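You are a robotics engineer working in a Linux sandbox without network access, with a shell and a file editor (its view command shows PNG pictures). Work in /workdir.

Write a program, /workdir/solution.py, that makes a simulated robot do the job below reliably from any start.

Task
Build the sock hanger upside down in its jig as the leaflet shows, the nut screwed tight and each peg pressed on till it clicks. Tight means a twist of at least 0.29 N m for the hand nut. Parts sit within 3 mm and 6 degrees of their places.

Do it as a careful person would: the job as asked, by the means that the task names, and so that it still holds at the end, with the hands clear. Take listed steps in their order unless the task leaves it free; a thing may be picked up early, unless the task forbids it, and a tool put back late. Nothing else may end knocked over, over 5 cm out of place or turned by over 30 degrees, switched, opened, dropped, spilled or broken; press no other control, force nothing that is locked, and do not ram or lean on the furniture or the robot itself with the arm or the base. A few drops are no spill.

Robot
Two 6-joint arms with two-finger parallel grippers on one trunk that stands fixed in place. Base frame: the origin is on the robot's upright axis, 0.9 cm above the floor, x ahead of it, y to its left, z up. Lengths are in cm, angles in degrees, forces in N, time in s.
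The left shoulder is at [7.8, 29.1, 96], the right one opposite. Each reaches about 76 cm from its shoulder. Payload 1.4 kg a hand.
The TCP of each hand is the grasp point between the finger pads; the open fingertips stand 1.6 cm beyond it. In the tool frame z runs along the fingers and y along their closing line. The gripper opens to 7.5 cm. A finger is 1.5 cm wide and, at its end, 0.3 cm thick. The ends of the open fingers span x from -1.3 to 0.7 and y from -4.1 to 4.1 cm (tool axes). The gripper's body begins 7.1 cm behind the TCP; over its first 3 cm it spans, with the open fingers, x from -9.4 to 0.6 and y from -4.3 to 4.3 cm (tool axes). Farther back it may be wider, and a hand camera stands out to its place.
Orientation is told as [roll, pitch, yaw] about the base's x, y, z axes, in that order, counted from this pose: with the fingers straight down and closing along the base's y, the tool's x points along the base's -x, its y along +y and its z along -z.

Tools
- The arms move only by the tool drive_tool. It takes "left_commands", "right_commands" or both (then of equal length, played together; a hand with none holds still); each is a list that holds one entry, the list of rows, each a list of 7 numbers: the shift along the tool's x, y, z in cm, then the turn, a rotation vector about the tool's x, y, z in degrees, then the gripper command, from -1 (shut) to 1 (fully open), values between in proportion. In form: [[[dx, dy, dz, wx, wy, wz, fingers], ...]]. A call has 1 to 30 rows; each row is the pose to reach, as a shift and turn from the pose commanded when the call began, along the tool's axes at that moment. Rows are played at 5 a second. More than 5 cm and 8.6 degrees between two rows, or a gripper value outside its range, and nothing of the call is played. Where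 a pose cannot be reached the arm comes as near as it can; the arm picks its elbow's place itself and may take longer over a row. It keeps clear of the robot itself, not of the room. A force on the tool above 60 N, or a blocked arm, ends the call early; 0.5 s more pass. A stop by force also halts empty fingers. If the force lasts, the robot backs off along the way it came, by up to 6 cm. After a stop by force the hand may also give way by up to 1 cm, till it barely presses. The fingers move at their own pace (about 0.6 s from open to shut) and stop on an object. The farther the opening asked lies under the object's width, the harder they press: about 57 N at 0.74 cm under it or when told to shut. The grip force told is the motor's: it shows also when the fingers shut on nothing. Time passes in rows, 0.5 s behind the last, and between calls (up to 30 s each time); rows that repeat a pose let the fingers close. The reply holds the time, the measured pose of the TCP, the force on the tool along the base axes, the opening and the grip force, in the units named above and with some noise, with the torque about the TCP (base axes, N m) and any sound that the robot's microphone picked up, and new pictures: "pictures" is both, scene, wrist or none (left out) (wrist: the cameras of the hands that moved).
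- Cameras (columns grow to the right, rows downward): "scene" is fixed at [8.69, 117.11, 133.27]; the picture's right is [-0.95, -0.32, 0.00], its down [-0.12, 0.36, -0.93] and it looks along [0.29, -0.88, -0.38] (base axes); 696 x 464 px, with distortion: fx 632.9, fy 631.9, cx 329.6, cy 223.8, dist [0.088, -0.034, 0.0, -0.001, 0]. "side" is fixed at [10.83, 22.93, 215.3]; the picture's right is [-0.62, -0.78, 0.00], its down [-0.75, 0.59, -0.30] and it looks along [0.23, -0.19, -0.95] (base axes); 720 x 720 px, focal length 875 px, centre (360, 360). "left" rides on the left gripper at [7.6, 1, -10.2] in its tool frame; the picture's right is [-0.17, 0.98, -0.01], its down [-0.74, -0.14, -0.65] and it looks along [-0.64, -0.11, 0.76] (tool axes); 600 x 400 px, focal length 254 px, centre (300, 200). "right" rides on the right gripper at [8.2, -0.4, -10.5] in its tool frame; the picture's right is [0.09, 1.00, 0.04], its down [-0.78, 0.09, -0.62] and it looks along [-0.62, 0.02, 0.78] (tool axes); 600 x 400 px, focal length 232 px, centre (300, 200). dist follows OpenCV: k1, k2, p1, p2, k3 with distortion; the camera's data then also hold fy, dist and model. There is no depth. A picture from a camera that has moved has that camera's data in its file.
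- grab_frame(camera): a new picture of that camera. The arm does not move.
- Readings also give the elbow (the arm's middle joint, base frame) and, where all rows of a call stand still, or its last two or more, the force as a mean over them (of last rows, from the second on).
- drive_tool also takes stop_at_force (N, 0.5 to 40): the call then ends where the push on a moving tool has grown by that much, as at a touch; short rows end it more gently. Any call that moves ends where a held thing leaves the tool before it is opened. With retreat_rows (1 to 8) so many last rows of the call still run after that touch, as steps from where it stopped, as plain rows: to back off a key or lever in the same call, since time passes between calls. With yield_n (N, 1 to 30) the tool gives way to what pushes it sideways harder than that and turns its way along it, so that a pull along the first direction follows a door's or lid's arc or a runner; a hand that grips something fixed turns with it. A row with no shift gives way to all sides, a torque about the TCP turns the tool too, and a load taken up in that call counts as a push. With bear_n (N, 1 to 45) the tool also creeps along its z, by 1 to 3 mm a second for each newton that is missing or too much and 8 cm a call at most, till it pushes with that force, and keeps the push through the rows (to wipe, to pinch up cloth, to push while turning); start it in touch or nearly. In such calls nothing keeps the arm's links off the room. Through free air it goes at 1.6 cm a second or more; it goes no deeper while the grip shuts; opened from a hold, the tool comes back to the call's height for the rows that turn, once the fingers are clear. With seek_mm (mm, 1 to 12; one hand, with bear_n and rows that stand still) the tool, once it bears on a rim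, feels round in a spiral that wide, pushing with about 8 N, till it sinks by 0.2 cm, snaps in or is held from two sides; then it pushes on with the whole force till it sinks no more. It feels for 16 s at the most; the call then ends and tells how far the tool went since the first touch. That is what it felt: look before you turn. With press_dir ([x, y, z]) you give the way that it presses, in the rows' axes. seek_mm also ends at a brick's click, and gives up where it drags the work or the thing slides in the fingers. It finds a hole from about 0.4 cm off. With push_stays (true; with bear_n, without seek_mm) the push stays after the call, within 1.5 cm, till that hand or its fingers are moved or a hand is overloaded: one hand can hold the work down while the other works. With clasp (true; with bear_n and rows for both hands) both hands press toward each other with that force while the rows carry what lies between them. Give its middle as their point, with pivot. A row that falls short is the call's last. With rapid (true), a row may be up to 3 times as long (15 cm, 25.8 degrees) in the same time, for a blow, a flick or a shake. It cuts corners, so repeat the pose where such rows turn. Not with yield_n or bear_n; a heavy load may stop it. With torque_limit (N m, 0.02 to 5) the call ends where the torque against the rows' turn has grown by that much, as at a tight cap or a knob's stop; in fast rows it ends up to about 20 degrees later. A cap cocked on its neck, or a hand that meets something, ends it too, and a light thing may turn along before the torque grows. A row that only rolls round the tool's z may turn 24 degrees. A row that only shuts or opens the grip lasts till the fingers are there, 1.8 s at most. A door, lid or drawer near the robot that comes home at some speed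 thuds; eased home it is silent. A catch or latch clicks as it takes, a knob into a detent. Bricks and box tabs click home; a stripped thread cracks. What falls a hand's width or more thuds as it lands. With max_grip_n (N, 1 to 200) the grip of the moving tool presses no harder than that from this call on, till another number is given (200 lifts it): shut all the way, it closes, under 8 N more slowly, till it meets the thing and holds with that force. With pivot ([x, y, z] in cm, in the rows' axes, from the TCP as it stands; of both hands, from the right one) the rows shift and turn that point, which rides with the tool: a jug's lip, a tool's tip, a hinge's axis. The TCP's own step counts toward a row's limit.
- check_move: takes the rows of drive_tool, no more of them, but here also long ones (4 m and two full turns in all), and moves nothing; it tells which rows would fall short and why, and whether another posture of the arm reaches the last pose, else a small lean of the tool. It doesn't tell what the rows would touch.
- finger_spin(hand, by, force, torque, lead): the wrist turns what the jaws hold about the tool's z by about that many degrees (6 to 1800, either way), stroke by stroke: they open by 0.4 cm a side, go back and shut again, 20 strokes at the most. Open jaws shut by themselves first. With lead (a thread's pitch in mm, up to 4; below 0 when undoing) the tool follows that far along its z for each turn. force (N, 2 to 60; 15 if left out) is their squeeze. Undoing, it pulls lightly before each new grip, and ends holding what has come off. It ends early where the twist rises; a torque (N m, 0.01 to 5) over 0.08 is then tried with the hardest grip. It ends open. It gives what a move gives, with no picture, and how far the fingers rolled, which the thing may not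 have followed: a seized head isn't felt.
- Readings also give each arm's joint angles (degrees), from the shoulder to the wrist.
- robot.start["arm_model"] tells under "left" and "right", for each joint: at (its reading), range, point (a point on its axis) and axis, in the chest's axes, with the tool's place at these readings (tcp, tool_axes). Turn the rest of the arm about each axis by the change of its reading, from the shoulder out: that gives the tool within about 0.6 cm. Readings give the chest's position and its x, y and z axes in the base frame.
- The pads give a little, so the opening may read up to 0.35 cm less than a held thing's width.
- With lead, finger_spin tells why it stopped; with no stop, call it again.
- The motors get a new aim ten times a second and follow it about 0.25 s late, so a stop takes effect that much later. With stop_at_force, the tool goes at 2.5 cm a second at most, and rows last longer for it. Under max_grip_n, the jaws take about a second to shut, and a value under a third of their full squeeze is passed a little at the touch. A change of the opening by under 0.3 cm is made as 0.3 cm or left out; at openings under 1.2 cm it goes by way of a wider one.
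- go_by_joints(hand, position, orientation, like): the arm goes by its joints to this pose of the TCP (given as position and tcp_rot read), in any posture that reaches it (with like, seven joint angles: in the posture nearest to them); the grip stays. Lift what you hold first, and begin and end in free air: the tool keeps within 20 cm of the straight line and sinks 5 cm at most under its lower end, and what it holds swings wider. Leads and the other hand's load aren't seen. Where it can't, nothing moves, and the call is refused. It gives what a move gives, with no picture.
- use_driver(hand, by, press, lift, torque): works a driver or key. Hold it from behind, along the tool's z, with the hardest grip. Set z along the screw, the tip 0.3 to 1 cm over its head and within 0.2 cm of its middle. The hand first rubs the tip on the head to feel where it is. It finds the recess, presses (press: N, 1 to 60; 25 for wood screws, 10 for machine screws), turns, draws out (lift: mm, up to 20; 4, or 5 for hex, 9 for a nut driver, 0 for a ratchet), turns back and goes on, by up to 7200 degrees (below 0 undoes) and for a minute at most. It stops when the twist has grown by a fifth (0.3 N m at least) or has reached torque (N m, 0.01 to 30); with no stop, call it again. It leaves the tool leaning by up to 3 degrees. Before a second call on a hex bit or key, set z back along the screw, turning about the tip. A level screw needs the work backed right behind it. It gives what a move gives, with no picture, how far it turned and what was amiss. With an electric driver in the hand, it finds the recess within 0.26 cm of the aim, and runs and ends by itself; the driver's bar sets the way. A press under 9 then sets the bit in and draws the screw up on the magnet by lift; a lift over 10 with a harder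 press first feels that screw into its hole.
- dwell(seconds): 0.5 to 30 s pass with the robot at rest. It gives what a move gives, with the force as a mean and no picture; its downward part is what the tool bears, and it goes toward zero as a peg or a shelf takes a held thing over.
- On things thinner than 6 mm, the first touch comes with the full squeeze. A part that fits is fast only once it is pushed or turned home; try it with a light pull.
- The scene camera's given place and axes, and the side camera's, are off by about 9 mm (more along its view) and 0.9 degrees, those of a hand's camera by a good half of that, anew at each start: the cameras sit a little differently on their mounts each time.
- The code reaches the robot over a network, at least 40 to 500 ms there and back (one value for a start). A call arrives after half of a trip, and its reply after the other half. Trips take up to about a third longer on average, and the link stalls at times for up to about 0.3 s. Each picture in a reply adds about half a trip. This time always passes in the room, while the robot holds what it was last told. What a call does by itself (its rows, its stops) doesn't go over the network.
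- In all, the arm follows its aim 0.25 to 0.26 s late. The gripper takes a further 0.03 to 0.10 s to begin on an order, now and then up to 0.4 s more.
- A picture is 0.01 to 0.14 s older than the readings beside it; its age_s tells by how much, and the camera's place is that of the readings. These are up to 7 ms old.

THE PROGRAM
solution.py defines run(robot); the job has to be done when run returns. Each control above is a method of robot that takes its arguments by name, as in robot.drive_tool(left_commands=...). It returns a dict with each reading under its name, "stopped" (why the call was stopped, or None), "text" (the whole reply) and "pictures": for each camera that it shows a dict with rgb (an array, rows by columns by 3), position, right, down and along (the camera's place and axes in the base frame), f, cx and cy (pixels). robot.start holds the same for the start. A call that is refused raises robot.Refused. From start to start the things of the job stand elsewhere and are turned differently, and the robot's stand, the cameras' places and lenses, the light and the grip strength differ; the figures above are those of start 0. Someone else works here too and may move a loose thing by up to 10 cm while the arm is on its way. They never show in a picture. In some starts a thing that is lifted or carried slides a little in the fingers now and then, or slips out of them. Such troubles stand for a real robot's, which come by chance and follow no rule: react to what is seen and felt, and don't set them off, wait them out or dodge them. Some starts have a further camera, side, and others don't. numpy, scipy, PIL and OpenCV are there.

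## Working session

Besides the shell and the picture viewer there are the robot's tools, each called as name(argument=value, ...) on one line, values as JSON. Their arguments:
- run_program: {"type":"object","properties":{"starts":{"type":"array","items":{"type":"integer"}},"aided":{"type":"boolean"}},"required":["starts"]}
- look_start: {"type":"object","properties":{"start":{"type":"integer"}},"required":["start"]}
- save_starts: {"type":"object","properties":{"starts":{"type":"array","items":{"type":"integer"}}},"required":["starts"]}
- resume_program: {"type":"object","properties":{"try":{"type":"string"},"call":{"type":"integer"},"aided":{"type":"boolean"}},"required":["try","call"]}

Start 0 reads:
clock: 0.0
left_position: [30.23, 15.31, 101.07]
left_tcp_rot: [0.6, -1.3, -0.4]
left_force: [0.0, 0.3, 0.5]
left_moment: [0.02, -0.04, 0.0]
left_finger_gap: 7.5
left_grip_force: 0.0
left_joint angles: [27.8, 10.5, 0.0, 85.9, 82.7, 91.2, 27.4]
left_elbow: [12.01, 26.81, 122.01]
right_position: [27.69, -43.38, 100.68]
right_tcp_rot: [-0.4, 2.0, -0.9]
right_force: [-0.4, 0.7, 0.4]
right_moment: [-0.02, 0.01, -0.02]
right_finger_gap: 7.5
right_grip_force: 0.0
right_joint angles: [-26.5, 6.3, 0.0, 92.2, 83.1, 91.2, -25.7]
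right_elbow: [10.4, -32.2, 122.2]
chest position: [-0.0, -0.0, 96.01]
chest axes: [[1.0, -0.0004, 0.0], [0.0004, 1.0, 0.0], [0.0, 0.0, 1.0]]
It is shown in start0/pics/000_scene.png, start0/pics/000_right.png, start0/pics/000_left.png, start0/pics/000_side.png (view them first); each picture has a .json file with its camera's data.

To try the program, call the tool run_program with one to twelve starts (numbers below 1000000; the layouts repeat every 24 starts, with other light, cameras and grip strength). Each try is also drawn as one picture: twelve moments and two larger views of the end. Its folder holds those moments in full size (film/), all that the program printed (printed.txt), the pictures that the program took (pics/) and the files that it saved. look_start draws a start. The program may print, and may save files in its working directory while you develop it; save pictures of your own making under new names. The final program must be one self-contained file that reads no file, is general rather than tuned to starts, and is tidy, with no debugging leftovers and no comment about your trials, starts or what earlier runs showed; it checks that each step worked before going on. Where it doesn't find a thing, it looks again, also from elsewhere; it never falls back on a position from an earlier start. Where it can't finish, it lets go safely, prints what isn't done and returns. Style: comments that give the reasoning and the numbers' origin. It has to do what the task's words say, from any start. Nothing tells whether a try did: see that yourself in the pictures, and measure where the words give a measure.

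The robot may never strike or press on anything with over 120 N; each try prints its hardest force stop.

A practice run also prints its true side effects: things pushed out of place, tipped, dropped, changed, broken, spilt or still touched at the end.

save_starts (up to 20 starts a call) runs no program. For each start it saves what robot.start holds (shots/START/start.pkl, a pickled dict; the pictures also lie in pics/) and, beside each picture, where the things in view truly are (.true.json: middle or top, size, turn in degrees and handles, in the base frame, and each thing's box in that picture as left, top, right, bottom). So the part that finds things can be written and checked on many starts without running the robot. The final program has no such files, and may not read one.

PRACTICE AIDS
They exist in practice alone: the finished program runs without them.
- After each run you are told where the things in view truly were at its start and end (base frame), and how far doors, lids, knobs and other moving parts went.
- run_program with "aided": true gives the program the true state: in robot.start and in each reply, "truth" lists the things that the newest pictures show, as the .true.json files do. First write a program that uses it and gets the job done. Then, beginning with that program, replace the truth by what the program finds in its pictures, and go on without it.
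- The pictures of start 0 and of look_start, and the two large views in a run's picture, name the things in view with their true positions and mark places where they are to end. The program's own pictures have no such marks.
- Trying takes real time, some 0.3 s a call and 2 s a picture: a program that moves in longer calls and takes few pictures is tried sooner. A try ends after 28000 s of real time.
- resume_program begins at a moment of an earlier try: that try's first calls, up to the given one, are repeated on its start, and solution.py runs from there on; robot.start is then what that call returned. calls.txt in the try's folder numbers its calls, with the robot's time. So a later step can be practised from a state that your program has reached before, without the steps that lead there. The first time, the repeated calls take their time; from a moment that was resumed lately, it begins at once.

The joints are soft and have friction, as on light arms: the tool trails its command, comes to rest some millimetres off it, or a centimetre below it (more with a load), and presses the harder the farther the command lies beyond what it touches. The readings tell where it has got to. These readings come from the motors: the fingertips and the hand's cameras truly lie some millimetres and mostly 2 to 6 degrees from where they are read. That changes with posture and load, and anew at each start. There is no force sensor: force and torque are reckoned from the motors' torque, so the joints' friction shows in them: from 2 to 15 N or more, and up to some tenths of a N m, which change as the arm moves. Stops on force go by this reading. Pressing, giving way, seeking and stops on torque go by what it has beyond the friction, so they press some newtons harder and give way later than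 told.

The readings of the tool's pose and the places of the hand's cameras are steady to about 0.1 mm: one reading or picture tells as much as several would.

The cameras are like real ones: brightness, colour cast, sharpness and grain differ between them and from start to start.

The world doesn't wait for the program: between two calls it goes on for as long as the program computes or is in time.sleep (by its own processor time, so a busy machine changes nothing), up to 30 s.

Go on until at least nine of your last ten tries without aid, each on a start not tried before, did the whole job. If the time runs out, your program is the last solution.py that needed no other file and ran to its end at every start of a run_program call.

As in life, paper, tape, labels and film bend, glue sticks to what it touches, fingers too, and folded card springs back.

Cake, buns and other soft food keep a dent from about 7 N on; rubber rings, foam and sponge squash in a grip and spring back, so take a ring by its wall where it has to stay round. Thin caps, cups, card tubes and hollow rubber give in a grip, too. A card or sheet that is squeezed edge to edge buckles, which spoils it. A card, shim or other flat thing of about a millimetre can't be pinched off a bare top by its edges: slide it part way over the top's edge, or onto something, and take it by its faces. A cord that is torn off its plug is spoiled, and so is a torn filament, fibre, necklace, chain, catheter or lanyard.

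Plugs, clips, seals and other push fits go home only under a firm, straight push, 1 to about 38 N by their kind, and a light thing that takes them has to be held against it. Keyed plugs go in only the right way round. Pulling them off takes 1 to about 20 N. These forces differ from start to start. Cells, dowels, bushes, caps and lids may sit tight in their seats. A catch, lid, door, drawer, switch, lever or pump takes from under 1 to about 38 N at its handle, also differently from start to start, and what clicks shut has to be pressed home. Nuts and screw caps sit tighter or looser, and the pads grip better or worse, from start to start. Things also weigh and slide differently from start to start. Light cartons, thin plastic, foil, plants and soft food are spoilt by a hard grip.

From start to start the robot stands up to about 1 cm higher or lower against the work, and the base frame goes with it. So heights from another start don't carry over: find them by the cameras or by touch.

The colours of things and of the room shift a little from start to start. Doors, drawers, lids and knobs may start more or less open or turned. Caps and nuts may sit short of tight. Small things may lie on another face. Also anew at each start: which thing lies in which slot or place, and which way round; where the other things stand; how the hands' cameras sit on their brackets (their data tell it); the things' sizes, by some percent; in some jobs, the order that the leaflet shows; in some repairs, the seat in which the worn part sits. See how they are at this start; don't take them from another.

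```bash
cd /workdir; ls -laR . | head -50; cat start0/pics/*.json
```

```text
.:
total 16
drwxr-xr-x  4 agent agent 4096 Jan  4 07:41 .
drwxr-xr-x 22 root  root  4096 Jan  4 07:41 ..
drwxr-xr-x  2 agent agent 4096 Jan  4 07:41 pics
drwxr-xr-x  3 agent agent 4096 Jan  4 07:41 start0

./pics:
total 8
drwxr-xr-x 2 agent agent 4096 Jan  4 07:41 .
drwxr-xr-x 4 agent agent 4096 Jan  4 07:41 ..

./start0:
total 12
drwxr-xr-x 3 agent agent 4096 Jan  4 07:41 .
drwxr-xr-x 4 agent agent 4096 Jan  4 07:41 ..
drwxr-xr-x 2 agent agent 4096 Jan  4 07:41 pics

./start0/pics:
total 1716
drwxr-xr-x 2 agent agent   4096 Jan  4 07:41 .
drwxr-xr-x 3 agent agent   4096 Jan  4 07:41 ..
-rw-r--r-- 1 agent agent    195 Jan  1  1970 000_left.json
-rw-r--r-- 1 agent agent 295379 Jan  1  1970 000_left.png
-rw-r--r-- 1 agent agent    197 Jan  1  1970 000_right.json
-rw-r--r-- 1 agent agent 292617 Jan  1  1970 000_right.png
-rw-r--r-- 1 agent agent    270 Jan  1  1970 000_scene.json
-rw-r--r-- 1 agent agent 378633 Jan  1  1970 000_scene.png
-rw-r--r-- 1 agent agent    196 Jan  1  1970 000_side.json
-rw-r--r-- 1 agent agent 755558 Jan  1  1970 000_side.png
{"position": [22.35, 16.19, 111.13], "right": [0.1818, 0.9831, 0.0206], "down": [0.728, -0.1487, 0.6693], "along": [0.661, -0.1067, -0.7427], "f": 254.0, "cx": 300.0, "cy": 200.0, "age_s": 0.081}{"position": [19.74, -43.67, 111.4], "right": [-0.0715, 0.9966, -0.0422], "down": [0.8012, 0.0825, 0.5927], "along": [0.5941, 0.0085, -0.8043], "f": 231.6, "cx": 300.0, "cy": 200.0, "age_s": 0.082}{"position": [8.69, 117.11, 133.27], "right": [-0.9484, -0.3171, 0.0], "down": [-0.1201, 0.3591, -0.9255], "along": [0.2934, -0.8778, -0.3787], "f": 632.9, "cx": 329.6, "cy": 223.8, "fy": 631.9, "dist": [0.088, -0.034, 0.0, -0.001, 0], "model": "radial", "age_s":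 0.096}{"position": [10.83, 22.93, 215.3], "right": [-0.6236, -0.7817, 0.0], "down": [-0.7458, 0.5949, -0.2996], "along": [0.2342, -0.1869, -0.9541], "f": 875.1, "cx": 360.0, "cy": 360.0, "age_s": 0.082}
```

View /workdir/start0/pics/000_scene.png

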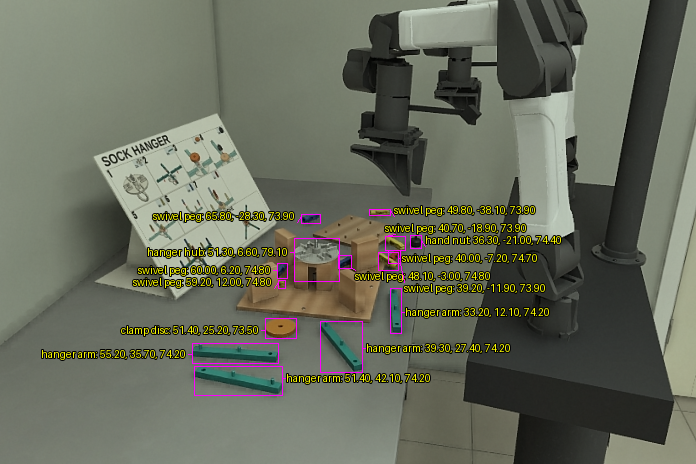

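View /workdir/start0/pics/000_right.png

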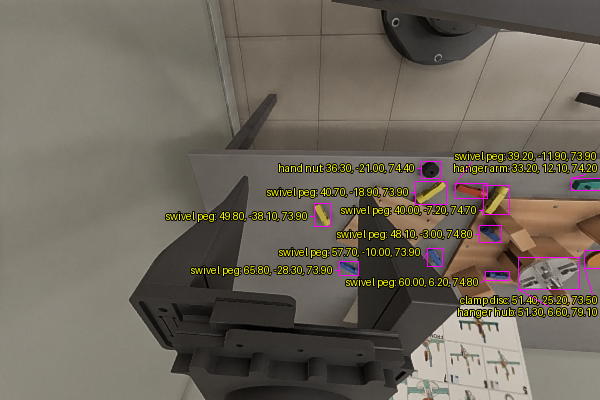

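View /workdir/start0/pics/000_left.png

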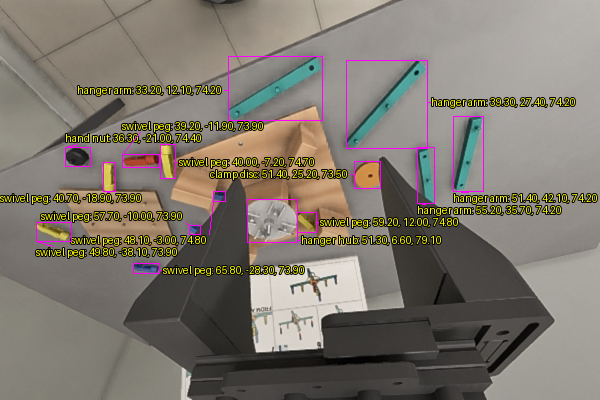

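View /workdir/start0/pics/000_side.png

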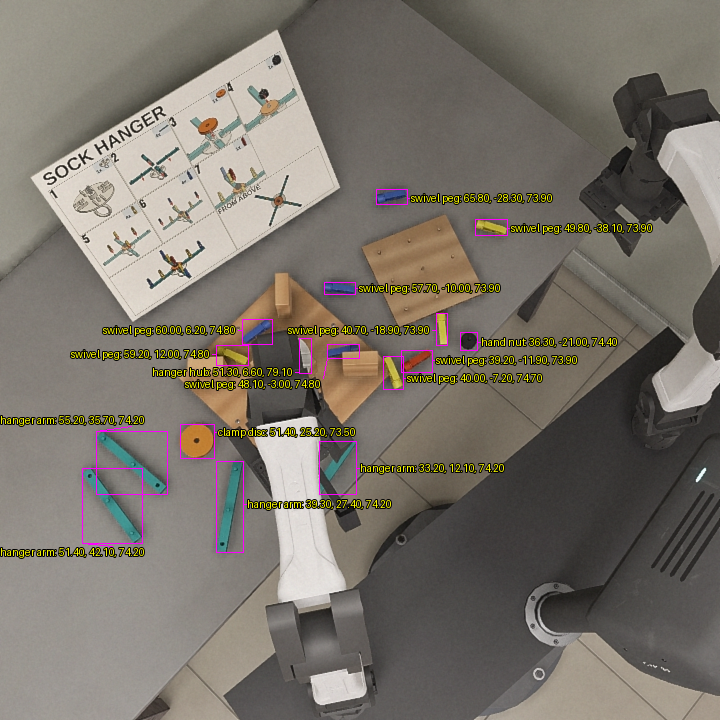

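save_starts(starts=[0,1,2,3,4,5,6,7,8,9,10,11,12,13,14,15,16,17,18,19])

```text
shots/0: start.pkl, pics/000_scene.true.json, pics/000_right.true.json, pics/000_left.true.json, pics/000_side.true.json
shots/1: start.pkl, pics/000_scene.true.json, pics/000_right.true.json, pics/000_left.true.json, pics/000_side.true.json
shots/2: start.pkl, pics/000_scene.true.json, pics/000_right.true.json, pics/000_left.true.json, pics/000_side.true.json
shots/3: start.pkl, pics/000_scene.true.json, pics/000_right.true.json, pics/000_left.true.json, pics/000_side.true.json
shots/4: start.pkl, pics/000_scene.true.json, pics/000_right.true.json, pics/000_left.true.json, pics/000_side.true.json
shots/5: start.pkl, pics/000_scene.true.json, pics/000_right.true.json, pics/000_left.true.json, pics/000_side.true.json
shots/6: start.pkl, pics/000_scene.true.json, pics/000_right.true.json, pics/000_left.true.json, pics/000_side.true.json
shots/7: start.pkl, pics/000_scene.true.json, pics/000_right.true.json, pics/000_left.true.json, pics/000_side.true.json
shots/8: start.pkl, pics/000_scene.true.json, pics/000_right.true.json, pics/000_left.true.json, pics/000_side.true.json
shots/9: start.pkl, pics/000_scene.true.json, pics/000_right.true.json, pics/000_left.true.json, pics/000_side.true.json
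shots/10: start.pkl, pics/000_scene.true.json, pics/000_right.true.json, pics/000_left.true.json, pics/000_side.true.json
shots/11: start.pkl, pics/000_scene.true.json, pics/000_right.true.json, pics/000_left.true.json, pics/000_side.true.json
shots/12: start.pkl, pics/000_scene.true.json, pics/000_right.true.json, pics/000_left.true.json, pics/000_side.true.json
shots/13: start.pkl, pics/000_scene.true.json, pics/000_right.true.json, pics/000_left.true.json, pics/000_side.true.json
shots/14: start.pkl, pics/000_scene.true.json, pics/000_right.true.json, pics/000_left.true.json, pics/000_side.true.json
shots/15: start.pkl, pics/000_scene.true.json, pics/000_right.true.json, pics/000_left.true.json, pics/000_side.true.json
shots/16: start.pkl, pics/000_scene.true.json, pics/000_right.true.json, pics/000_left.true.json, pics/000_side.true.json
shots/17: start.pkl, pics/000_scene.true.json, pics/000_right.true.json, pics/000_left.true.json, pics/000_side.true.json
shots/18: start.pkl, pics/000_scene.true.json, pics/000_right.true.json, pics/000_left.true.json, pics/000_side.true.json
shots/19: start.pkl, pics/000_scene.true.json, pics/000_right.true.json, pics/000_left.true.json, pics/000_side.true.json
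```

```bash
cd /workdir; ls shots/0 shots/0/*; cat shots/0/pics/*side*.true.json; nproc; free -g; python3 -c "import cv2, scipy, numpy; print(cv2.__version__, scipy.__version__, numpy.__version__)"; python3 --version; pip list 2>/dev/null
```

```text
shots/0/start.pkl

shots/0:
pics
start.pkl

shots/0/pics:
000_left.json
000_left.png
000_left.true.json
000_right.json
000_right.png
000_right.true.json
000_scene.json
000_scene.png
000_scene.true.json
000_side.json
000_side.png
000_side.true.json
{"time_s": 0.0, "things": [{"name": "hanger arm", "centre": [39.3, 27.4, 74.2], "size": [14.4, 1.5, 2.1], "yaw": -47.0, "tilt": 0, "foot_top_z": [73.1, 75.2], "box": [216, 461, 243, 552]}, {"name": "hanger arm", "centre": [51.4, 42.1, 74.2], "size": [14.4, 1.5, 2.1], "yaw": -179.0, "tilt": 0, "foot_top_z": [73.1, 75.2], "box": [82, 468, 142, 543]}, {"name": "hanger arm", "centre": [33.2, 12.1, 74.2], "size": [14.4, 1.5, 2.1], "yaw": -73.0, "tilt": 0, "foot_top_z": [73.1, 75.2], "box": [319, 441, 356, 494]}, {"name": "hanger arm", "centre": [55.2, 35.7, 74.2], "size": [14.4, 1.5, 2.1], "yaw": 12.0, "tilt": 0, "foot_top_z": [73.1, 75.2], "box": [96, 431, 167, 494]}, {"name": "clamp disc", "centre": [51.4, 25.2, 73.5], "size": [5.5, 5.5, 0.9], "yaw": 0.0, "tilt": 0, "foot_top_z": [73.1, 74.0], "box": [180, 424, 214, 458]}, {"name": "swivel peg", "centre": [40.7, -18.9, 73.9], "size": [1.6, 1.6, 5.4], "yaw": 146.0, "tilt": 93, "foot_top_z": [72.9, 74.8], "box": [436, 313, 447, 345]}, {"name": "swivel peg", "centre": [57.7, -10.0, 73.9], "size": [1.6, 1.6, 5.4], "yaw": -135.0, "tilt": 93, "foot_top_z": [72.9, 74.8], "box": [324, 282, 355, 294]}, {"name": "swivel peg", "centre": [40.0, -7.2, 74.7], "size": [1.6, 1.6, 5.4], "yaw": -171.0, "tilt": 71, "foot_top_z": [73.0, 76.5], "box": [383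, 356, 403, 389]}, {"name": "swivel peg", "centre": [60.0, 6.2, 74.8], "size": [1.6, 1.6, 5.4], "yaw": 89.0, "tilt": 93, "foot_top_z": [73.9, 75.8], "box": [242, 319, 272, 344]}, {"name": "swivel peg", "centre": [59.2, 12.0, 74.8], "size": [1.6, 1.6, 5.4], "yaw": -152.0, "tilt": 93, "foot_top_z": [73.9, 75.8], "box": [216, 345, 248, 365]}, {"name": "swivel peg", "centre": [48.1, -3.0, 74.8], "size": [1.6, 1.6, 5.4], "yaw": 61.0, "tilt": 93, "foot_top_z": [73.9, 75.8], "box": [327, 344, 359, 358]}, {"name": "swivel peg", "centre": [49.8, -38.1, 73.9], "size": [1.6, 1.6, 5.4], "yaw": -145.0, "tilt": 93, "foot_top_z": [72.9, 74.8], "box": [475, 219, 507, 235]}, {"name": "swivel peg", "centre": [65.8, -28.3, 73.9], "size": [1.6, 1.6, 5.4], "yaw": -114.0, "tilt": 93, "foot_top_z": [72.9, 74.8], "box": [376, 189, 407, 204]}, {"name": "hand nut", "centre": [36.3, -21.0, 74.4], "size": [2.7, 2.7, 2.6], "yaw": -131.0, "tilt": 0, "foot_top_z": [73.1, 75.7], "box": [460, 332, 477, 350]}, {"name": "swivel peg", "centre": [39.2, -11.9, 73.9], "size": [1.6, 1.6, 5.4], "yaw": -96.0, "tilt": 93, "foot_top_z": [72.9, 74.8], "box": [401, 350, 432, 372]}, {"name": "hanger hub", "centre": [51.3, 6.6, 79.1], "size": [9.2, 9.2, 9.5], "yaw": -82.0, "tilt": 0, "foot_top_z": [74.3, 83.8], "box": [299, 338, 311, 373]}]}2
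               total        used        free      shared  buff/cache   available
Mem:               3           0           3           0           0           3
Swap:              0           0           0
4.12.0 1.16.1 2.3.5
Python 3.13.15
```

```bash
cd /workdir; cat > /tmp/a.py <<'E'
import pickle, numpy as np, json
d=pickle.load(open('shots/0/start.pkl','rb'))
for k,v in d.items():
    if k=='pictures':
        for c,p in v.items(): print(c,{a:(b if a!='rgb' else b.shape) for a,b in p.items()})
    else: print(k,':',v)
E
python3 /tmp/a.py
cat > /tmp/b.py <<'E'
import cv2, numpy as np
for g in range(5):
    ims=[cv2.imread(f'shots/{i}/pics/000_side.png') for i in range(g*4,g*4+4)]
    ims=[cv2.resize(i,(720,720)) for i in ims]
    cv2.imwrite(f'pics/side{g}.png',np.vstack([np.hstack(ims[:2]),np.hstack(ims[2:])]))
im=cv2.imread('shots/0/pics/000_side.png')
src=np.float32([[31,178],[277,30],[340,187],[135,322]])
dst=np.float32([[0,0],[1400,0],[1400,1000],[0,1000]])
cv2.imwrite('pics/leaf0.png',cv2.warpPerspective(im,cv2.getPerspectiveTransform(src,dst),(1400,1000),flags=cv2.INTER_CUBIC))
E
python3 /tmp/b.py
```

```text
stopped : None
text : clock: 0.0
left_position: [30.23, 15.31, 101.07]
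left_tcp_rot: [0.6, -1.3, -0.4]
left_force: [0.0, 0.3, 0.5]
left_moment: [0.02, -0.04, 0.0]
left_finger_gap: 7.5
left_grip_force: 0.0
left_joint angles: [27.8, 10.5, 0.0, 85.9, 82.7, 91.2, 27.4]
left_elbow: [12.01, 26.81, 122.01]
right_position: [27.69, -43.38, 100.68]
right_tcp_rot: [-0.4, 2.0, -0.9]
right_force: [-0.4, 0.7, 0.4]
right_moment: [-0.02, 0.01, -0.02]
right_finger_gap: 7.5
right_grip_force: 0.0
right_joint angles: [-26.5, 6.3, 0.0, 92.2, 83.1, 91.2, -25.7]
right_elbow: [10.4, -32.2, 122.2]
chest position: [-0.0, -0.0, 96.01]
chest axes: [[1.0, -0.0004, 0.0], [0.0004, 1.0, 0.0], [0.0, 0.0, 1.0]]
clock : 0.0
left_position : [30.23, 15.31, 101.07]
left_tcp_rot : [0.6, -1.3, -0.4]
left_force : [0.0, 0.3, 0.5]
left_moment : [0.02, -0.04, 0.0]
left_finger_gap : 7.5
left_grip_force : 0.0
left_joint angles : [27.8, 10.5, 0.0, 85.9, 82.7, 91.2, 27.4]
left_elbow : [12.01, 26.81, 122.01]
right_position : [27.69, -43.38, 100.68]
right_tcp_rot : [-0.4, 2.0, -0.9]
right_force : [-0.4, 0.7, 0.4]
right_moment : [-0.02, 0.01, -0.02]
right_finger_gap : 7.5
right_grip_force : 0.0
right_joint angles : [-26.5, 6.3, 0.0, 92.2, 83.1, 91.2, -25.7]
right_elbow : [10.4, -32.2, 122.2]
chest position : [-0.0, -0.0, 96.01]
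chest axes : [[1.0, -0.0004, 0.0], [0.0004, 1.0, 0.0], [0.0, 0.0, 1.0]]
scene {'position': array([  8.69, 117.11, 133.27]), 'right': array([-0.9484, -0.3171,  0.    ]), 'down': array([-0.1201,  0.3591, -0.9255]), 'along': array([ 0.2934, -0.8778, -0.3787]), 'f': 632.9, 'cx': 329.6, 'cy': 223.8, 'fy': 631.9, 'dist': array([ 0.088, -0.034,  0.   , -0.001,  0.   ]), 'model': 'radial', 'age_s': 0.096, 'rgb': (464, 696, 3)}
right {'position': array([ 19.74, -43.67, 111.4 ]), 'right': array([-0.0715,  0.9966, -0.0422]), 'down': array([0.8012, 0.0825, 0.5927]), 'along': array([ 0.5941,  0.0085, -0.8043]), 'f': 231.6, 'cx': 300.0, 'cy': 200.0, 'age_s': 0.082, 'rgb': (400, 600, 3)}
left {'position': array([ 22.35,  16.19, 111.13]), 'right': array([0.1818, 0.9831, 0.0206]), 'down': array([ 0.728 , -0.1487,  0.6693]), 'along': array([ 0.661 , -0.1067, -0.7427]), 'f': 254.0, 'cx': 300.0, 'cy': 200.0, 'age_s': 0.081, 'rgb': (400, 600, 3)}
side {'position': array([ 10.83,  22.93, 215.3 ]), 'right': array([-0.6236, -0.7817,  0.    ]), 'down': array([-0.7458,  0.5949, -0.2996]), 'along': array([ 0.2342, -0.1869, -0.9541]), 'f': 875.1, 'cx': 360.0, 'cy': 360.0, 'age_s': 0.082, 'rgb': (720, 720, 3)}
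arm_model : {'left': {'at': [27.83, 10.46, 0.0, 85.93, 82.7, 91.18, 27.4], 'range': [[-148.0, 173.0], [-88.0, 118.0], [0.0, 0.0], [2.0, 175.0], [-88.0, 88.0], [2.0, 178.0], [-118.0, 118.0]], 'point': [[6.0, 30.0, -4.09], [7.77, 29.06, 0.0], [7.77, 29.06, 0.0], [12.01, 26.83, 25.96], [34.13, 15.15, 29.2], [37.73, 13.25, 21.86], [34.32, 15.14, 18.27]], 'axis': [[0.0, 0.0, -1.0], [0.4668, 0.8844, 0.0], [0.0, 0.0, 0.0], [0.4668, 0.8844, 0.0], [0.4668, 0.8844, 0.0], [0.8843, -0.4667, 0.0158], [-0.0236, -0.0109, 0.9997]], 'slides': [False, False, False, False, False, False, False], 'tcp': [30.23, 15.31, 5.07], 'tool_axes': [[-0.9997, 0.0074, -0.0235], [0.0071, 0.9999, 0.0111], [0.0236, 0.0109, -0.9997]]}, 'right': {'at': [-26.53, 6.35, 0.0, 92.16, 83.09, 91.23, -25.69], 'range': [[-148.0, 173.0], [-88.0, 118.0], [0.0, 0.0], [2.0, 175.0], [-88.0, 88.0], [2.0, 178.0], [-118.0, 118.0]], 'point': [[6.0, -30.0, -4.09], [7.79, -30.89, 0.0], [7.79, -30.89, 0.0], [10.4, -32.19, 26.24], [32.87, -43.41, 28.55], [36.22, -45.09, 21.04], [32.57, -43.35, 17.63]], 'axis': [[0.0, 0.0, 1.0], [0.4466, 0.8947, 0.0], [0.0, 0.0, 0.0], [0.4466, 0.8947, 0.0], [0.4466, 0.8947, 0.0], [-0.8944, 0.4465, 0.0278], [-0.0345, -0.0068, -0.9994]], 'slides': [False, False, False, False, False, False, False], 'tcp': [27.72, -43.37, 4.68], 'tool_axes': [[-0.9993, 0.0145, 0.0344], [0.0142, 0.9999, -0.0073], [-0.0345, -0.0068, -0.9994]]}}
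```

View /workdir/pics/leaf0.png

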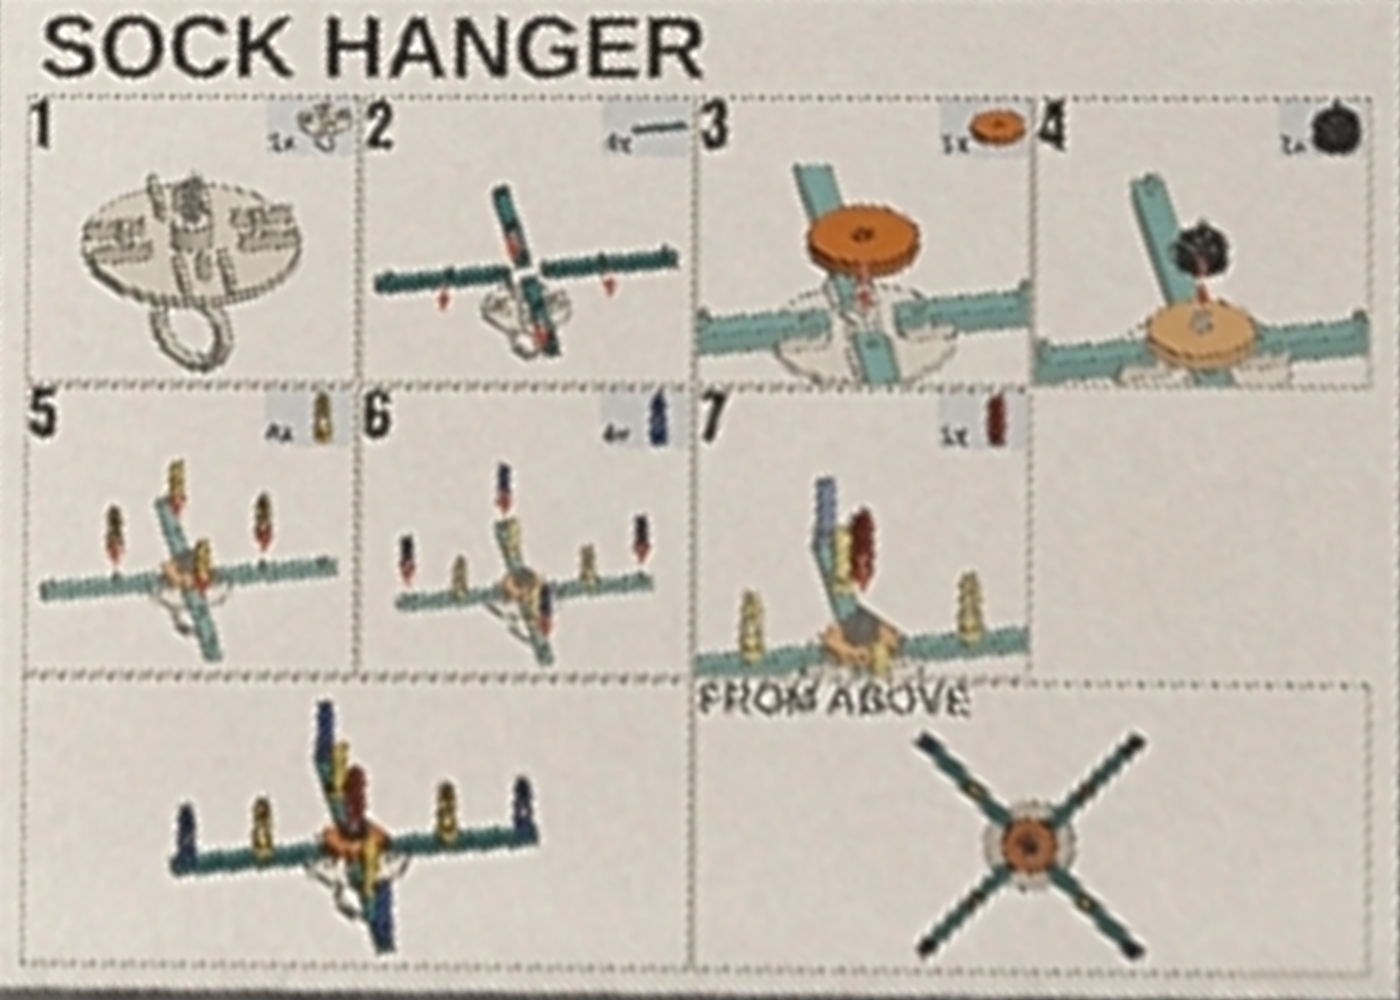

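View /workdir/pics/side0.png

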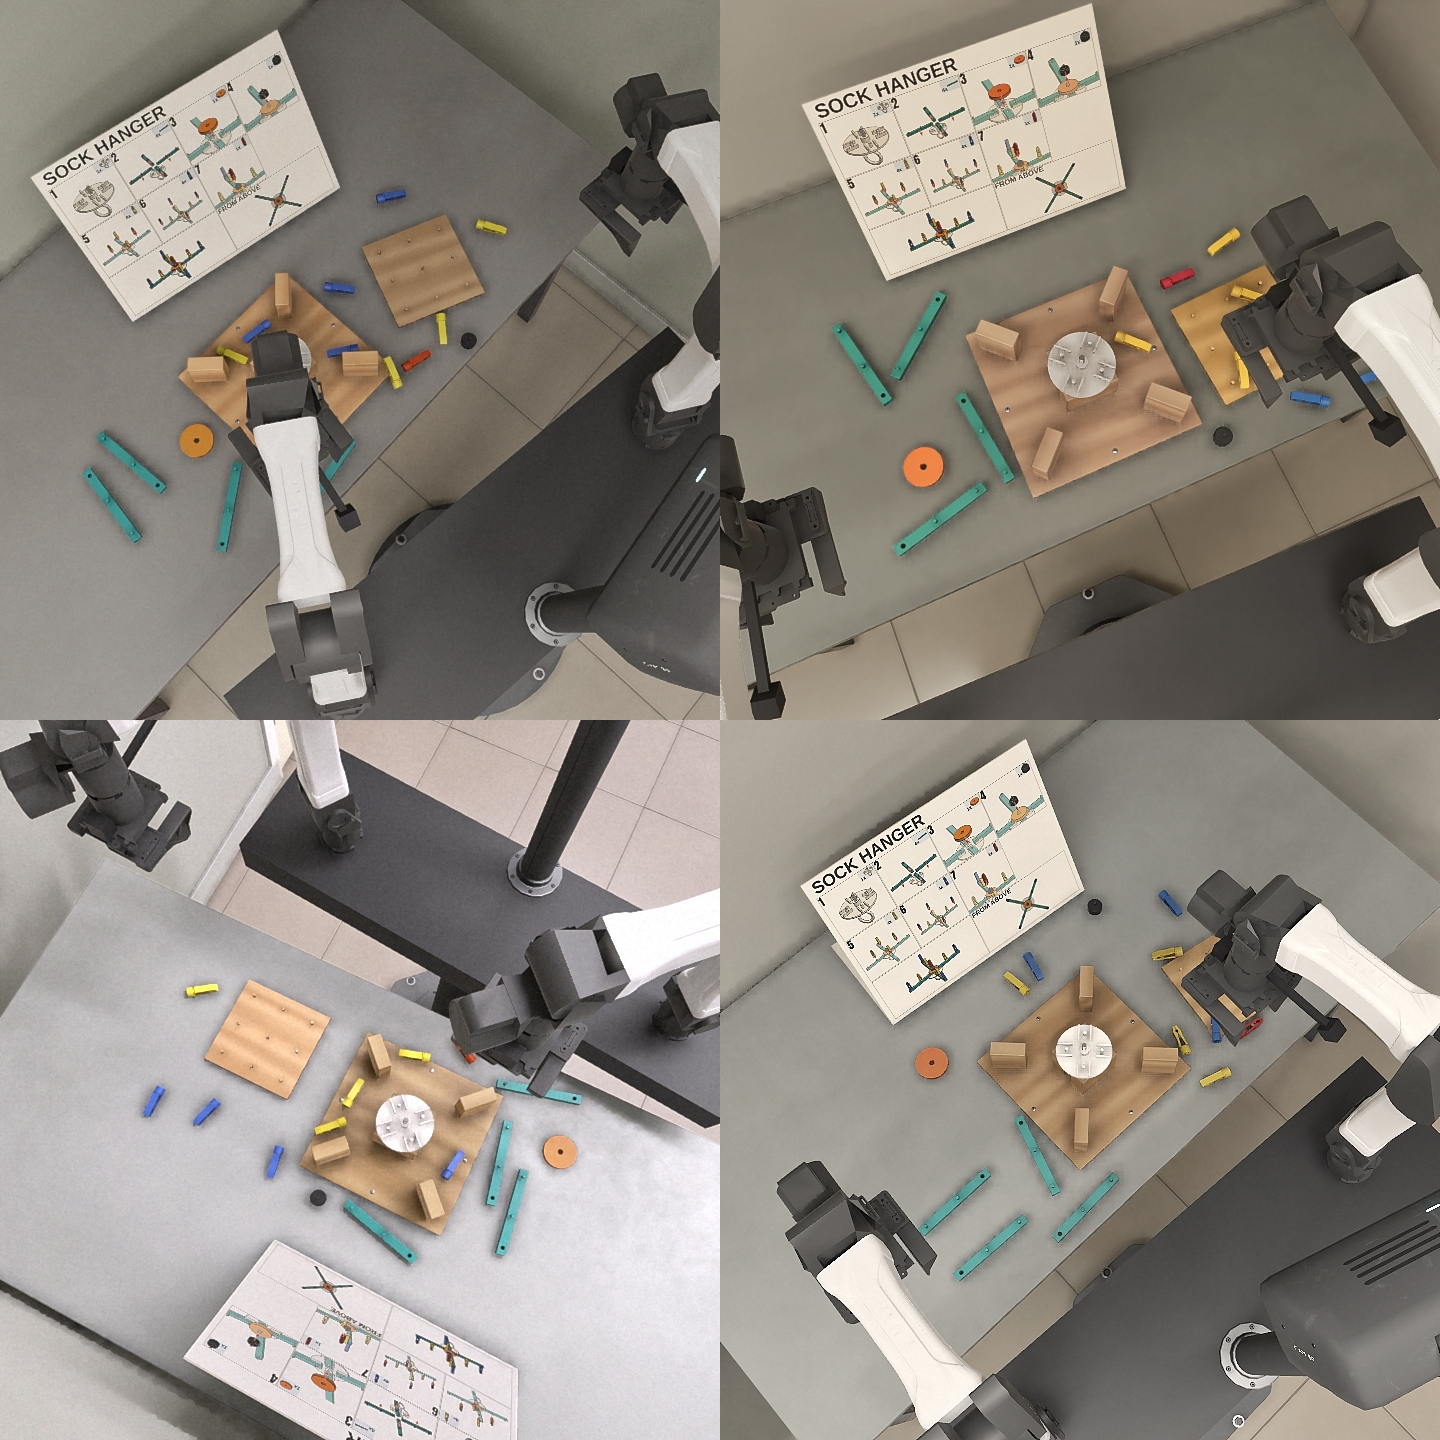

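```bash
cd /workdir; cat > /tmp/c.py <<'E'
import json,glob,pickle
for s in range(20):
    th={}
    for f in glob.glob(f'shots/{s}/pics/*.true.json'):
        for t in json.load(open(f))['things']:
            th[(t['name'],tuple(t['centre']))]=t
    d=pickle.load(open(f'shots/{s}/start.pkl','rb'))
    print('==',s,len(th),list(d['pictures']),d['left_position'],d['right_position'], d['pictures']['left']['f'],d['pictures']['right']['f'], 'dist' in d['pictures']['left'], 'dist' in d['pictures']['right'], d['pictures']['left']['rgb'].shape)
    for n in ['hanger hub','clamp disc','hand nut','hanger arm','swivel peg']:
        l=[t for k,t in th.items() if k[0]==n]
        if l: print('  ',n[-4:],l[0]['size'],' '.join(f"({t['centre'][0]:.0f},{t['centre'][1]:.0f},{t['centre'][2]:.1f} y{t['yaw']:.0f} t{t['tilt']})" for t in l))
E
python3 /tmp/c.py
```

```text
== 0 16 ['scene', 'right', 'left', 'side'] [30.23, 15.31, 101.07] [27.69, -43.38, 100.68] 254.0 231.6 False False (400, 600, 3)
    hub [9.2, 9.2, 9.5] (51,7,79.1 y-82 t0)
   disc [5.5, 5.5, 0.9] (51,25,73.5 y0 t0)
    nut [2.7, 2.7, 2.6] (36,-21,74.4 y-131 t0)
    arm [14.4, 1.5, 2.1] (39,27,74.2 y-47 t0) (51,42,74.2 y-179 t0) (33,12,74.2 y-73 t0) (55,36,74.2 y12 t0)
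    peg [1.6, 1.6, 5.4] (41,-19,73.9 y146 t93) (58,-10,73.9 y-135 t93) (40,-7,74.7 y-171 t71) (60,6,74.8 y89 t93) (59,12,74.8 y-152 t93) (48,-3,74.8 y61 t93) (50,-38,73.9 y-145 t93) (66,-28,73.9 y-114 t93) (39,-12,73.9 y-96 t93)
== 1 16 ['scene', 'right', 'left', 'side'] [30.75, 29.75, 102.22] [32.91, -28.68, 102.53] 218.5 243.6 False False (400, 600, 3)
   disc [5.8, 5.8, 0.9] (46,17,74.8 y146 t0)
    nut [2.8, 2.8, 2.7] (34,-25,75.7 y-96 t0)
    arm [15.2, 1.6, 2.2] (47,7,75.4 y-170 t0) (66,12,75.4 y134 t0) (38,17,75.4 y-74 t0) (65,21,75.4 y15 t0)
    peg [1.7, 1.7, 5.7] (53,-39,76.0 y-130 t93) (35,-40,75.1 y57 t93) (63,-39,75.1 y106 t93) (51,-54,75.1 y52 t93) (52,-19,76.1 y-133 t93) (44,-50,75.1 y167 t93) (42,-32,76.0 y163 t93) (34,-51,75.1 y88 t93) (60,-30,75.1 y-86 t93)
== 2 16 ['scene', 'right', 'left', 'side'] [25.56, 10.36, 102.07] [25.67, -46.55, 101.69] 220.2 227.5 False False (400, 600, 3)
    hub [8.9, 8.9, 9.1] (41,3,80.2 y-85 t0)
   disc [5.3, 5.3, 0.8] (30,27,74.8 y-9 t0)
    nut [2.6, 2.6, 2.5] (57,-2,75.7 y-128 t0)
    arm [13.9, 1.5, 2.0] (56,9,75.4 y-97 t0) (23,19,75.4 y-70 t0) (43,25,75.4 y-167 t0) (37,19,75.4 y-163 t0)
    peg [1.6, 1.6, 5.2] (40,-7,76.1 y-179 t93) (41,13,76.1 y177 t93) (29,-2,76.1 y-69 t93) (55,-25,75.1 y-11 t93) (38,-38,75.1 y133 t93) (58,-34,75.1 y7 t93) (46,-7,76.1 y-40 t93) (56,-11,75.1 y15 t93) (24,5,75.1 y-114 t93)
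== 3 16 ['scene', 'right', 'left', 'side'] [30.85, 30.37, 101.84] [28.32, -27.78, 102.18] 218.8 233.8 False False (400, 600, 3)
    hub [8.9, 8.9, 9.2] (45,-12,80.4 y-87 t0)
   disc [5.3, 5.3, 0.8] (62,7,75.0 y38 t0)
    nut [2.6, 2.6, 2.5] (66,-32,75.9 y64 t0)
    arm [13.9, 1.5, 2.0] (32,18,75.6 y-89 t0) (41,18,75.6 y93 t0) (27,3,75.6 y-84 t0) (39,3,75.6 y167 t0)
    peg [1.6, 1.6, 5.2] (38,-27,75.3 y-108 t93) (58,-43,75.3 y177 t93) (51,-36,75.7 y-6 t101) (64,-17,75.3 y169 t93) (64,-13,75.3 y7 t93) (53,-52,75.3 y-111 t93) (30,-27,75.3 y75 t93) (36,-33,76.2 y-38 t93) (32,-38,75.3 y175 t93)
== 4 16 ['scene', 'right', 'left', 'side'] [25.58, 9.66, 101.25] [30.45, -15.05, 101.61] 268.5 232.6 False False (400, 600, 3)
    hub [9.1, 9.1, 9.3] (40,1,79.2 y-93 t0)
   disc [5.4, 5.4, 0.8] (62,25,73.8 y-113 t0)
    nut [2.6, 2.6, 2.5] (31,-1,75.6 y59 t0)
    arm [14.2, 1.5, 2.1] (26,30,74.4 y-103 t0) (42,25,74.4 y-11 t0) (38,36,74.4 y171 t0) (38,17,74.4 y161 t0)
    peg [1.6, 1.6, 5.3] (35,-18,74.1 y-108 t93) (30,-37,74.1 y-120 t93) (49,-4,75.0 y-72 t93) (22,-1,74.1 y80 t93) (49,-17,74.9 y96 t93) (34,-39,74.1 y112 t93) (42,-23,74.9 y171 t93) (34,-24,74.1 y-83 t93) (49,17,74.1 y-168 t93)
== 5 16 ['scene', 'right', 'left', 'side'] [26.57, 7.18, 102.04] [31.83, -23.14, 101.83] 219.1 238.7 False False (400, 600, 3)
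    hub [9.6, 9.6, 9.9] (39,-8,79.9 y-91 t0)
   disc [5.7, 5.7, 0.9] (56,-15,74.1 y-15 t0)
    nut [2.8, 2.8, 2.7] (26,-0,76.0 y60 t0)
    arm [15.1, 1.6, 2.2] (22,17,74.8 y-89 t0) (33,9,74.8 y7 t0) (39,17,74.8 y-62 t0) (32,28,74.8 y-90 t0)
    peg [1.7, 1.7, 5.6] (28,-41,74.9 y177 t108) (57,-21,74.5 y29 t93) (42,-37,75.4 y-56 t93) (54,-34,74.5 y-70 t93) (26,-15,75.4 y179 t94) (26,-9,75.5 y-97 t93) (32,-51,74.5 y-101 t93) (47,-34,74.9 y11 t107) (43,-41,75.4 y-24 t93)
== 6 16 ['scene', 'right', 'left', 'side'] [28.38, 42.72, 101.81] [29.99, -15.95, 102.56] 269.2 221.8 False False (400, 600, 3)
   disc [5.3, 5.3, 0.8] (70,14,74.8 y-146 t0)
    nut [2.6, 2.6, 2.5] (42,4,76.6 y50 t0)
    arm [14.0, 1.5, 2.1] (37,17,75.4 y-97 t0) (47,29,75.4 y-115 t0) (52,18,75.4 y179 t0) (61,35,75.4 y-2 t0)
    peg [1.6, 1.6, 5.2] (65,-15,75.1 y49 t93) (46,-19,75.9 y-97 t93) (60,-21,75.1 y71 t93) (32,-12,75.1 y-157 t93) (51,-40,75.1 y-51 t93) (36,-12,75.1 y-121 t93) (42,-4,76.0 y49 t93) (55,-39,75.1 y-42 t93) (69,-8,75.1 y-52 t93)
== 7 16 ['scene', 'right', 'left', 'side'] [30.2, 14.57, 103.14] [25.94, -46.53, 102.32] 240.6 272.8 False False (400, 600, 3)
    hub [9.3, 9.3, 9.6] (51,0,80.8 y-93 t0)
   disc [5.5, 5.5, 0.9] (74,11,75.2 y11 t0)
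    nut [2.7, 2.7, 2.6] (68,-16,76.1 y68 t0)
    arm [14.6, 1.6, 2.1] (41,18,75.8 y7 t0) (56,32,75.8 y-56 t0) (49,36,75.8 y-81 t0) (42,35,75.8 y65 t0)
    peg [1.7, 1.7, 5.4] (59,-32,75.5 y28 t93) (38,-13,75.5 y173 t93) (33,-29,75.5 y137 t93) (50,-10,76.5 y-88 t93) (72,-4,75.5 y16 t93) (55,-17,75.5 y65 t93) (55,-11,76.5 y-153 t93) (54,-39,75.5 y125 t93) (33,-17,75.5 y171 t93)
== 8 16 ['scene', 'right', 'left', 'side'] [27.03, 5.36, 101.05] [30.89, -24.68, 102.87] 258.9 271.7 False False (400, 600, 3)
   disc [5.3, 5.3, 0.8] (40,-4,73.7 y-155 t0)
    nut [2.6, 2.6, 2.5] (31,-34,74.5 y-25 t0)
    arm [13.9, 1.5, 2.0] (49,26,74.3 y29 t0) (64,21,74.3 y46 t0) (54,6,74.3 y139 t0) (74,-8,74.3 y-137 t0)
    peg [1.6, 1.6, 5.2] (55,-18,74.9 y165 t93) (42,-26,74.5 y168 t105) (60,-31,74.0 y-30 t93) (47,-46,74.8 y-24 t94) (69,-37,74.0 y39 t93) (45,-52,74.0 y-136 t93) (52,-26,74.0 y-131 t93) (56,-40,74.0 y154 t93) (35,-15,74.0 y-37 t93)
== 9 16 ['scene', 'right', 'left', 'side'] [31.22, 24.48, 101.01] [29.44, -40.88, 100.79] 275.2 222.3 False False (400, 600, 3)
    hub [8.9, 8.9, 9.2] (49,12,79.2 y-79 t0)
   disc [5.3, 5.3, 0.8] (62,48,73.9 y17 t0)
    nut [2.6, 2.6, 2.5] (50,4,75.6 y-116 t0)
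    arm [14.0, 1.5, 2.0] (33,45,74.5 y-73 t0) (30,28,74.5 y-96 t0) (43,38,74.5 y-73 t0) (49,33,74.5 y-74 t0)
    peg [1.6, 1.6, 5.2] (65,-23,74.2 y147 t93) (63,17,74.2 y114 t93) (65,-5,74.2 y-64 t93) (31,13,74.2 y-103 t93) (45,-16,75.0 y-78 t93) (35,0,74.2 y8 t93) (49,-31,74.2 y88 t93) (64,-13,74.2 y86 t93) (49,-11,75.0 y-126 t93)
== 10 16 ['scene', 'right', 'left', 'side'] [24.91, 11.0, 102.4] [26.29, -46.21, 101.93] 235.1 254.4 False False (400, 600, 3)
    hub [8.9, 8.9, 9.2] (52,6,80.3 y-88 t0)
   disc [5.3, 5.3, 0.8] (65,29,75.0 y-70 t0)
    nut [2.6, 2.6, 2.5] (47,-35,75.8 y-169 t0)
    arm [14.0, 1.5, 2.0] (44,32,75.6 y70 t0) (52,39,75.6 y-46 t0) (33,35,75.6 y90 t0) (42,21,75.6 y173 t0)
    peg [1.6, 1.6, 5.2] (60,5,76.2 y-99 t93) (64,-30,75.3 y-77 t93) (42,-13,75.3 y-144 t93) (39,-11,75.3 y-18 t93) (54,-18,76.1 y177 t93) (61,-15,75.8 y5 t79) (44,2,76.2 y-45 t93) (59,-10,75.3 y83 t93) (46,-22,76.1 y106 t93)
== 11 16 ['scene', 'right', 'left', 'side'] [26.86, 3.02, 101.48] [28.24, -17.64, 101.37] 247.5 248.8 False False (400, 600, 3)
    hub [9.1, 9.1, 9.4] (47,-8,79.5 y-88 t0)
   disc [5.4, 5.4, 0.9] (32,26,74.1 y-97 t0)
    nut [2.6, 2.6, 2.6] (40,-49,74.9 y94 t0)
    arm [14.2, 1.5, 2.1] (31,11,74.7 y-82 t0) (35,15,74.7 y-83 t0) (53,20,74.7 y63 t0) (61,10,74.7 y-17 t0)
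    peg [1.6, 1.6, 5.3] (28,-11,74.4 y105 t93) (59,-43,74.4 y-171 t93) (50,-46,74.4 y163 t93) (62,-6,74.4 y121 t93) (38,-9,75.3 y-44 t93) (32,-28,74.4 y-116 t93) (60,-36,74.4 y-84 t93) (38,-33,75.2 y53 t92) (59,-22,74.8 y-64 t108)
== 12 16 ['scene', 'right', 'left', 'side'] [30.01, 14.54, 102.19] [27.36, -44.53, 101.82] 264.5 217.7 False False (400, 600, 3)
    hub [9.7, 9.7, 10.0] (52,3,80.1 y-102 t0)
   disc [5.7, 5.7, 0.9] (67,26,74.3 y103 t0)
    nut [2.8, 2.8, 2.7] (62,-24,75.2 y-18 t0)
    arm [15.2, 1.6, 2.2] (44,36,75.0 y-109 t0) (49,31,75.0 y-94 t0) (57,36,75.0 y-121 t0) (59,18,75.0 y173 t0)
    peg [1.7, 1.7, 5.7] (68,-30,74.6 y-121 t93) (69,-21,74.6 y57 t93) (49,-7,75.7 y161 t93) (42,-38,74.6 y131 t93) (28,-24,74.6 y167 t93) (41,-12,74.6 y144 t93) (51,-15,75.0 y103 t106) (37,12,74.6 y20 t93) (35,-35,74.6 y173 t93)
== 13 16 ['scene', 'right', 'left', 'side'] [30.31, 14.72, 102.52] [29.76, -14.91, 102.55] 267.6 270.7 False False (400, 600, 3)
    hub [9.5, 9.5, 9.8] (47,1,80.6 y-59 t0)
   disc [5.6, 5.6, 0.9] (58,20,74.9 y-55 t0)
    nut [2.8, 2.8, 2.7] (63,-36,75.8 y-84 t0)
    arm [14.9, 1.6, 2.2] (41,25,75.5 y-57 t0) (23,20,75.5 y-42 t0) (31,24,75.5 y-61 t0) (50,34,75.5 y91 t0)
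    peg [1.7, 1.7, 5.5] (30,0,75.7 y175 t103) (76,-21,75.2 y170 t93) (43,-19,75.2 y146 t93) (40,-6,76.2 y167 t93) (45,-28,75.2 y54 t93) (60,-6,76.2 y-67 t93) (49,-36,75.2 y132 t93) (39,-18,75.2 y-114 t93) (65,0,75.2 y49 t93)
== 14 16 ['scene', 'right', 'left', 'side'] [26.07, 7.24, 102.13] [28.81, -16.58, 102.01] 254.6 223.2 False False (400, 600, 3)
    hub [9.5, 9.5, 9.8] (40,-4,80.1 y-101 t0)
   disc [5.6, 5.6, 0.9] (37,21,74.4 y124 t0)
    nut [2.8, 2.8, 2.7] (53,-19,75.3 y47 t0)
    arm [14.8, 1.6, 2.2] (50,16,75.1 y-133 t0) (65,22,75.1 y101 t0) (51,35,75.1 y-19 t0) (31,30,75.1 y-106 t0)
    peg [1.7, 1.7, 5.5] (28,-34,75.6 y102 t93) (21,-32,74.7 y-172 t93) (19,-34,74.7 y-93 t93) (50,-5,75.7 y4 t93) (30,-46,74.7 y47 t93) (40,-17,75.7 y-10 t93) (20,-19,74.7 y130 t93) (22,1,74.7 y-111 t93) (44,-21,74.7 y96 t93)
== 15 16 ['scene', 'right', 'left', 'side'] [30.78, 30.14, 101.45] [15.92, -53.94, 102.03] 243.8 235.9 False False (400, 600, 3)
   disc [5.3, 5.3, 0.8] (62,-45,74.6 y83 t0)
    nut [2.6, 2.6, 2.5] (10,-62,75.4 y135 t0)
    arm [13.9, 1.5, 2.0] (54,-8,75.2 y-135 t0) (54,-17,75.2 y54 t0) (64,-22,75.2 y89 t0) (71,-4,75.2 y132 t0)
    peg [1.6, 1.6, 5.2] (32,-47,74.9 y-96 t93) (57,-50,74.9 y110 t93) (41,-53,74.9 y57 t93) (10,-56,74.9 y-140 t93) (30,-41,75.4 y-132 t78) (41,-61,74.9 y-78 t93) (26,-34,74.9 y106 t93) (40,-22,75.3 y138 t110) (9,-50,74.9 y60 t93)
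== 16 16 ['scene', 'right', 'left', 'side'] [30.76, 29.66, 102.73] [26.76, -29.2, 103.02] 226.6 229.4 False False (400, 600, 3)
    hub [9.2, 9.2, 9.5] (44,-18,79.0 y-97 t0)
   disc [5.5, 5.5, 0.9] (27,-6,73.5 y65 t0)
    nut [2.7, 2.7, 2.6] (64,-47,74.4 y-146 t0)
    arm [14.4, 1.5, 2.1] (29,11,74.1 y-90 t0) (50,2,74.1 y62 t0) (39,5,74.1 y81 t0) (54,16,74.1 y151 t0)
    peg [1.6, 1.6, 5.4] (25,-22,73.8 y69 t93) (30,-27,74.7 y42 t91) (22,-51,73.8 y140 t93) (28,-32,73.8 y-115 t93) (54,-43,73.8 y141 t93) (54,-37,73.8 y-7 t93) (46,-30,74.8 y-75 t93) (25,-39,73.8 y-128 t93) (66,-20,73.8 y-62 t93)
== 17 16 ['scene', 'right', 'left', 'side'] [30.13, 14.41, 101.25] [27.99, -44.21, 100.84] 253.0 226.0 False False (400, 600, 3)
    hub [9.4, 9.4, 9.7] (43,-3,79.2 y-90 t0)
   disc [5.6, 5.6, 0.9] (45,19,73.6 y-41 t0)
    nut [2.8, 2.8, 2.7] (61,-12,74.4 y37 t0)
    arm [14.7, 1.6, 2.2] (30,26,74.2 y-96 t0) (32,14,74.2 y168 t0) (40,34,74.2 y-99 t0) (52,33,74.2 y-19 t0)
    peg [1.7, 1.7, 5.5] (62,-23,73.9 y-131 t93) (30,-23,74.4 y-77 t105) (36,-40,73.9 y-40 t93) (53,-23,73.9 y-2 t93) (31,-9,74.9 y-113 t93) (27,-32,73.9 y-119 t93) (47,-33,74.8 y78 t93) (62,2,73.9 y61 t93) (42,-22,74.8 y117 t93)
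== 18 16 ['scene', 'right', 'left', 'side'] [29.34, 15.99, 100.79] [28.26, -43.47, 100.5] 267.3 229.4 False False (400, 600, 3)
    hub [8.9, 8.9, 9.1] (52,-5,79.0 y-80 t0)
   disc [5.3, 5.3, 0.8] (64,29,73.7 y-133 t0)
    nut [2.6, 2.6, 2.5] (60,-2,75.4 y-33 t0)
    arm [13.9, 1.5, 2.0] (37,29,74.3 y-153 t0) (40,9,74.3 y177 t0) (69,6,74.3 y63 t0) (43,24,74.3 y12 t0)
    peg [1.6, 1.6, 5.2] (49,-16,74.9 y65 t93) (31,5,74.0 y95 t93) (66,-21,74.0 y145 t93) (42,-3,74.9 y-106 t93) (36,-16,74.0 y36 t93) (54,-51,74.0 y-164 t93) (55,-18,74.5 y-81 t110) (37,-7,74.0 y112 t93) (70,-35,74.0 y16 t93)
== 19 16 ['scene', 'right', 'left', 'side'] [29.63, 14.84, 102.41] [27.0, -45.5, 101.84] 242.3 267.3 False False (400, 600, 3)
   disc [5.5, 5.5, 0.9] (68,-2,74.7 y-115 t0)
    nut [2.7, 2.7, 2.6] (67,-10,75.6 y-96 t0)
    arm [14.4, 1.5, 2.1] (33,23,75.4 y95 t0) (46,28,75.4 y-88 t0) (61,15,75.4 y-87 t0) (55,18,75.4 y-114 t0)
    peg [1.6, 1.6, 5.4] (33,-19,75.0 y132 t93) (30,2,75.0 y168 t93) (53,-45,75.0 y-111 t93) (40,-9,76.0 y49 t93) (60,-27,75.0 y-159 t93) (61,-21,75.0 y-135 t93) (41,-32,75.9 y165 t93) (51,3,76.0 y27 t93) (60,-33,75.0 y24 t93)
```

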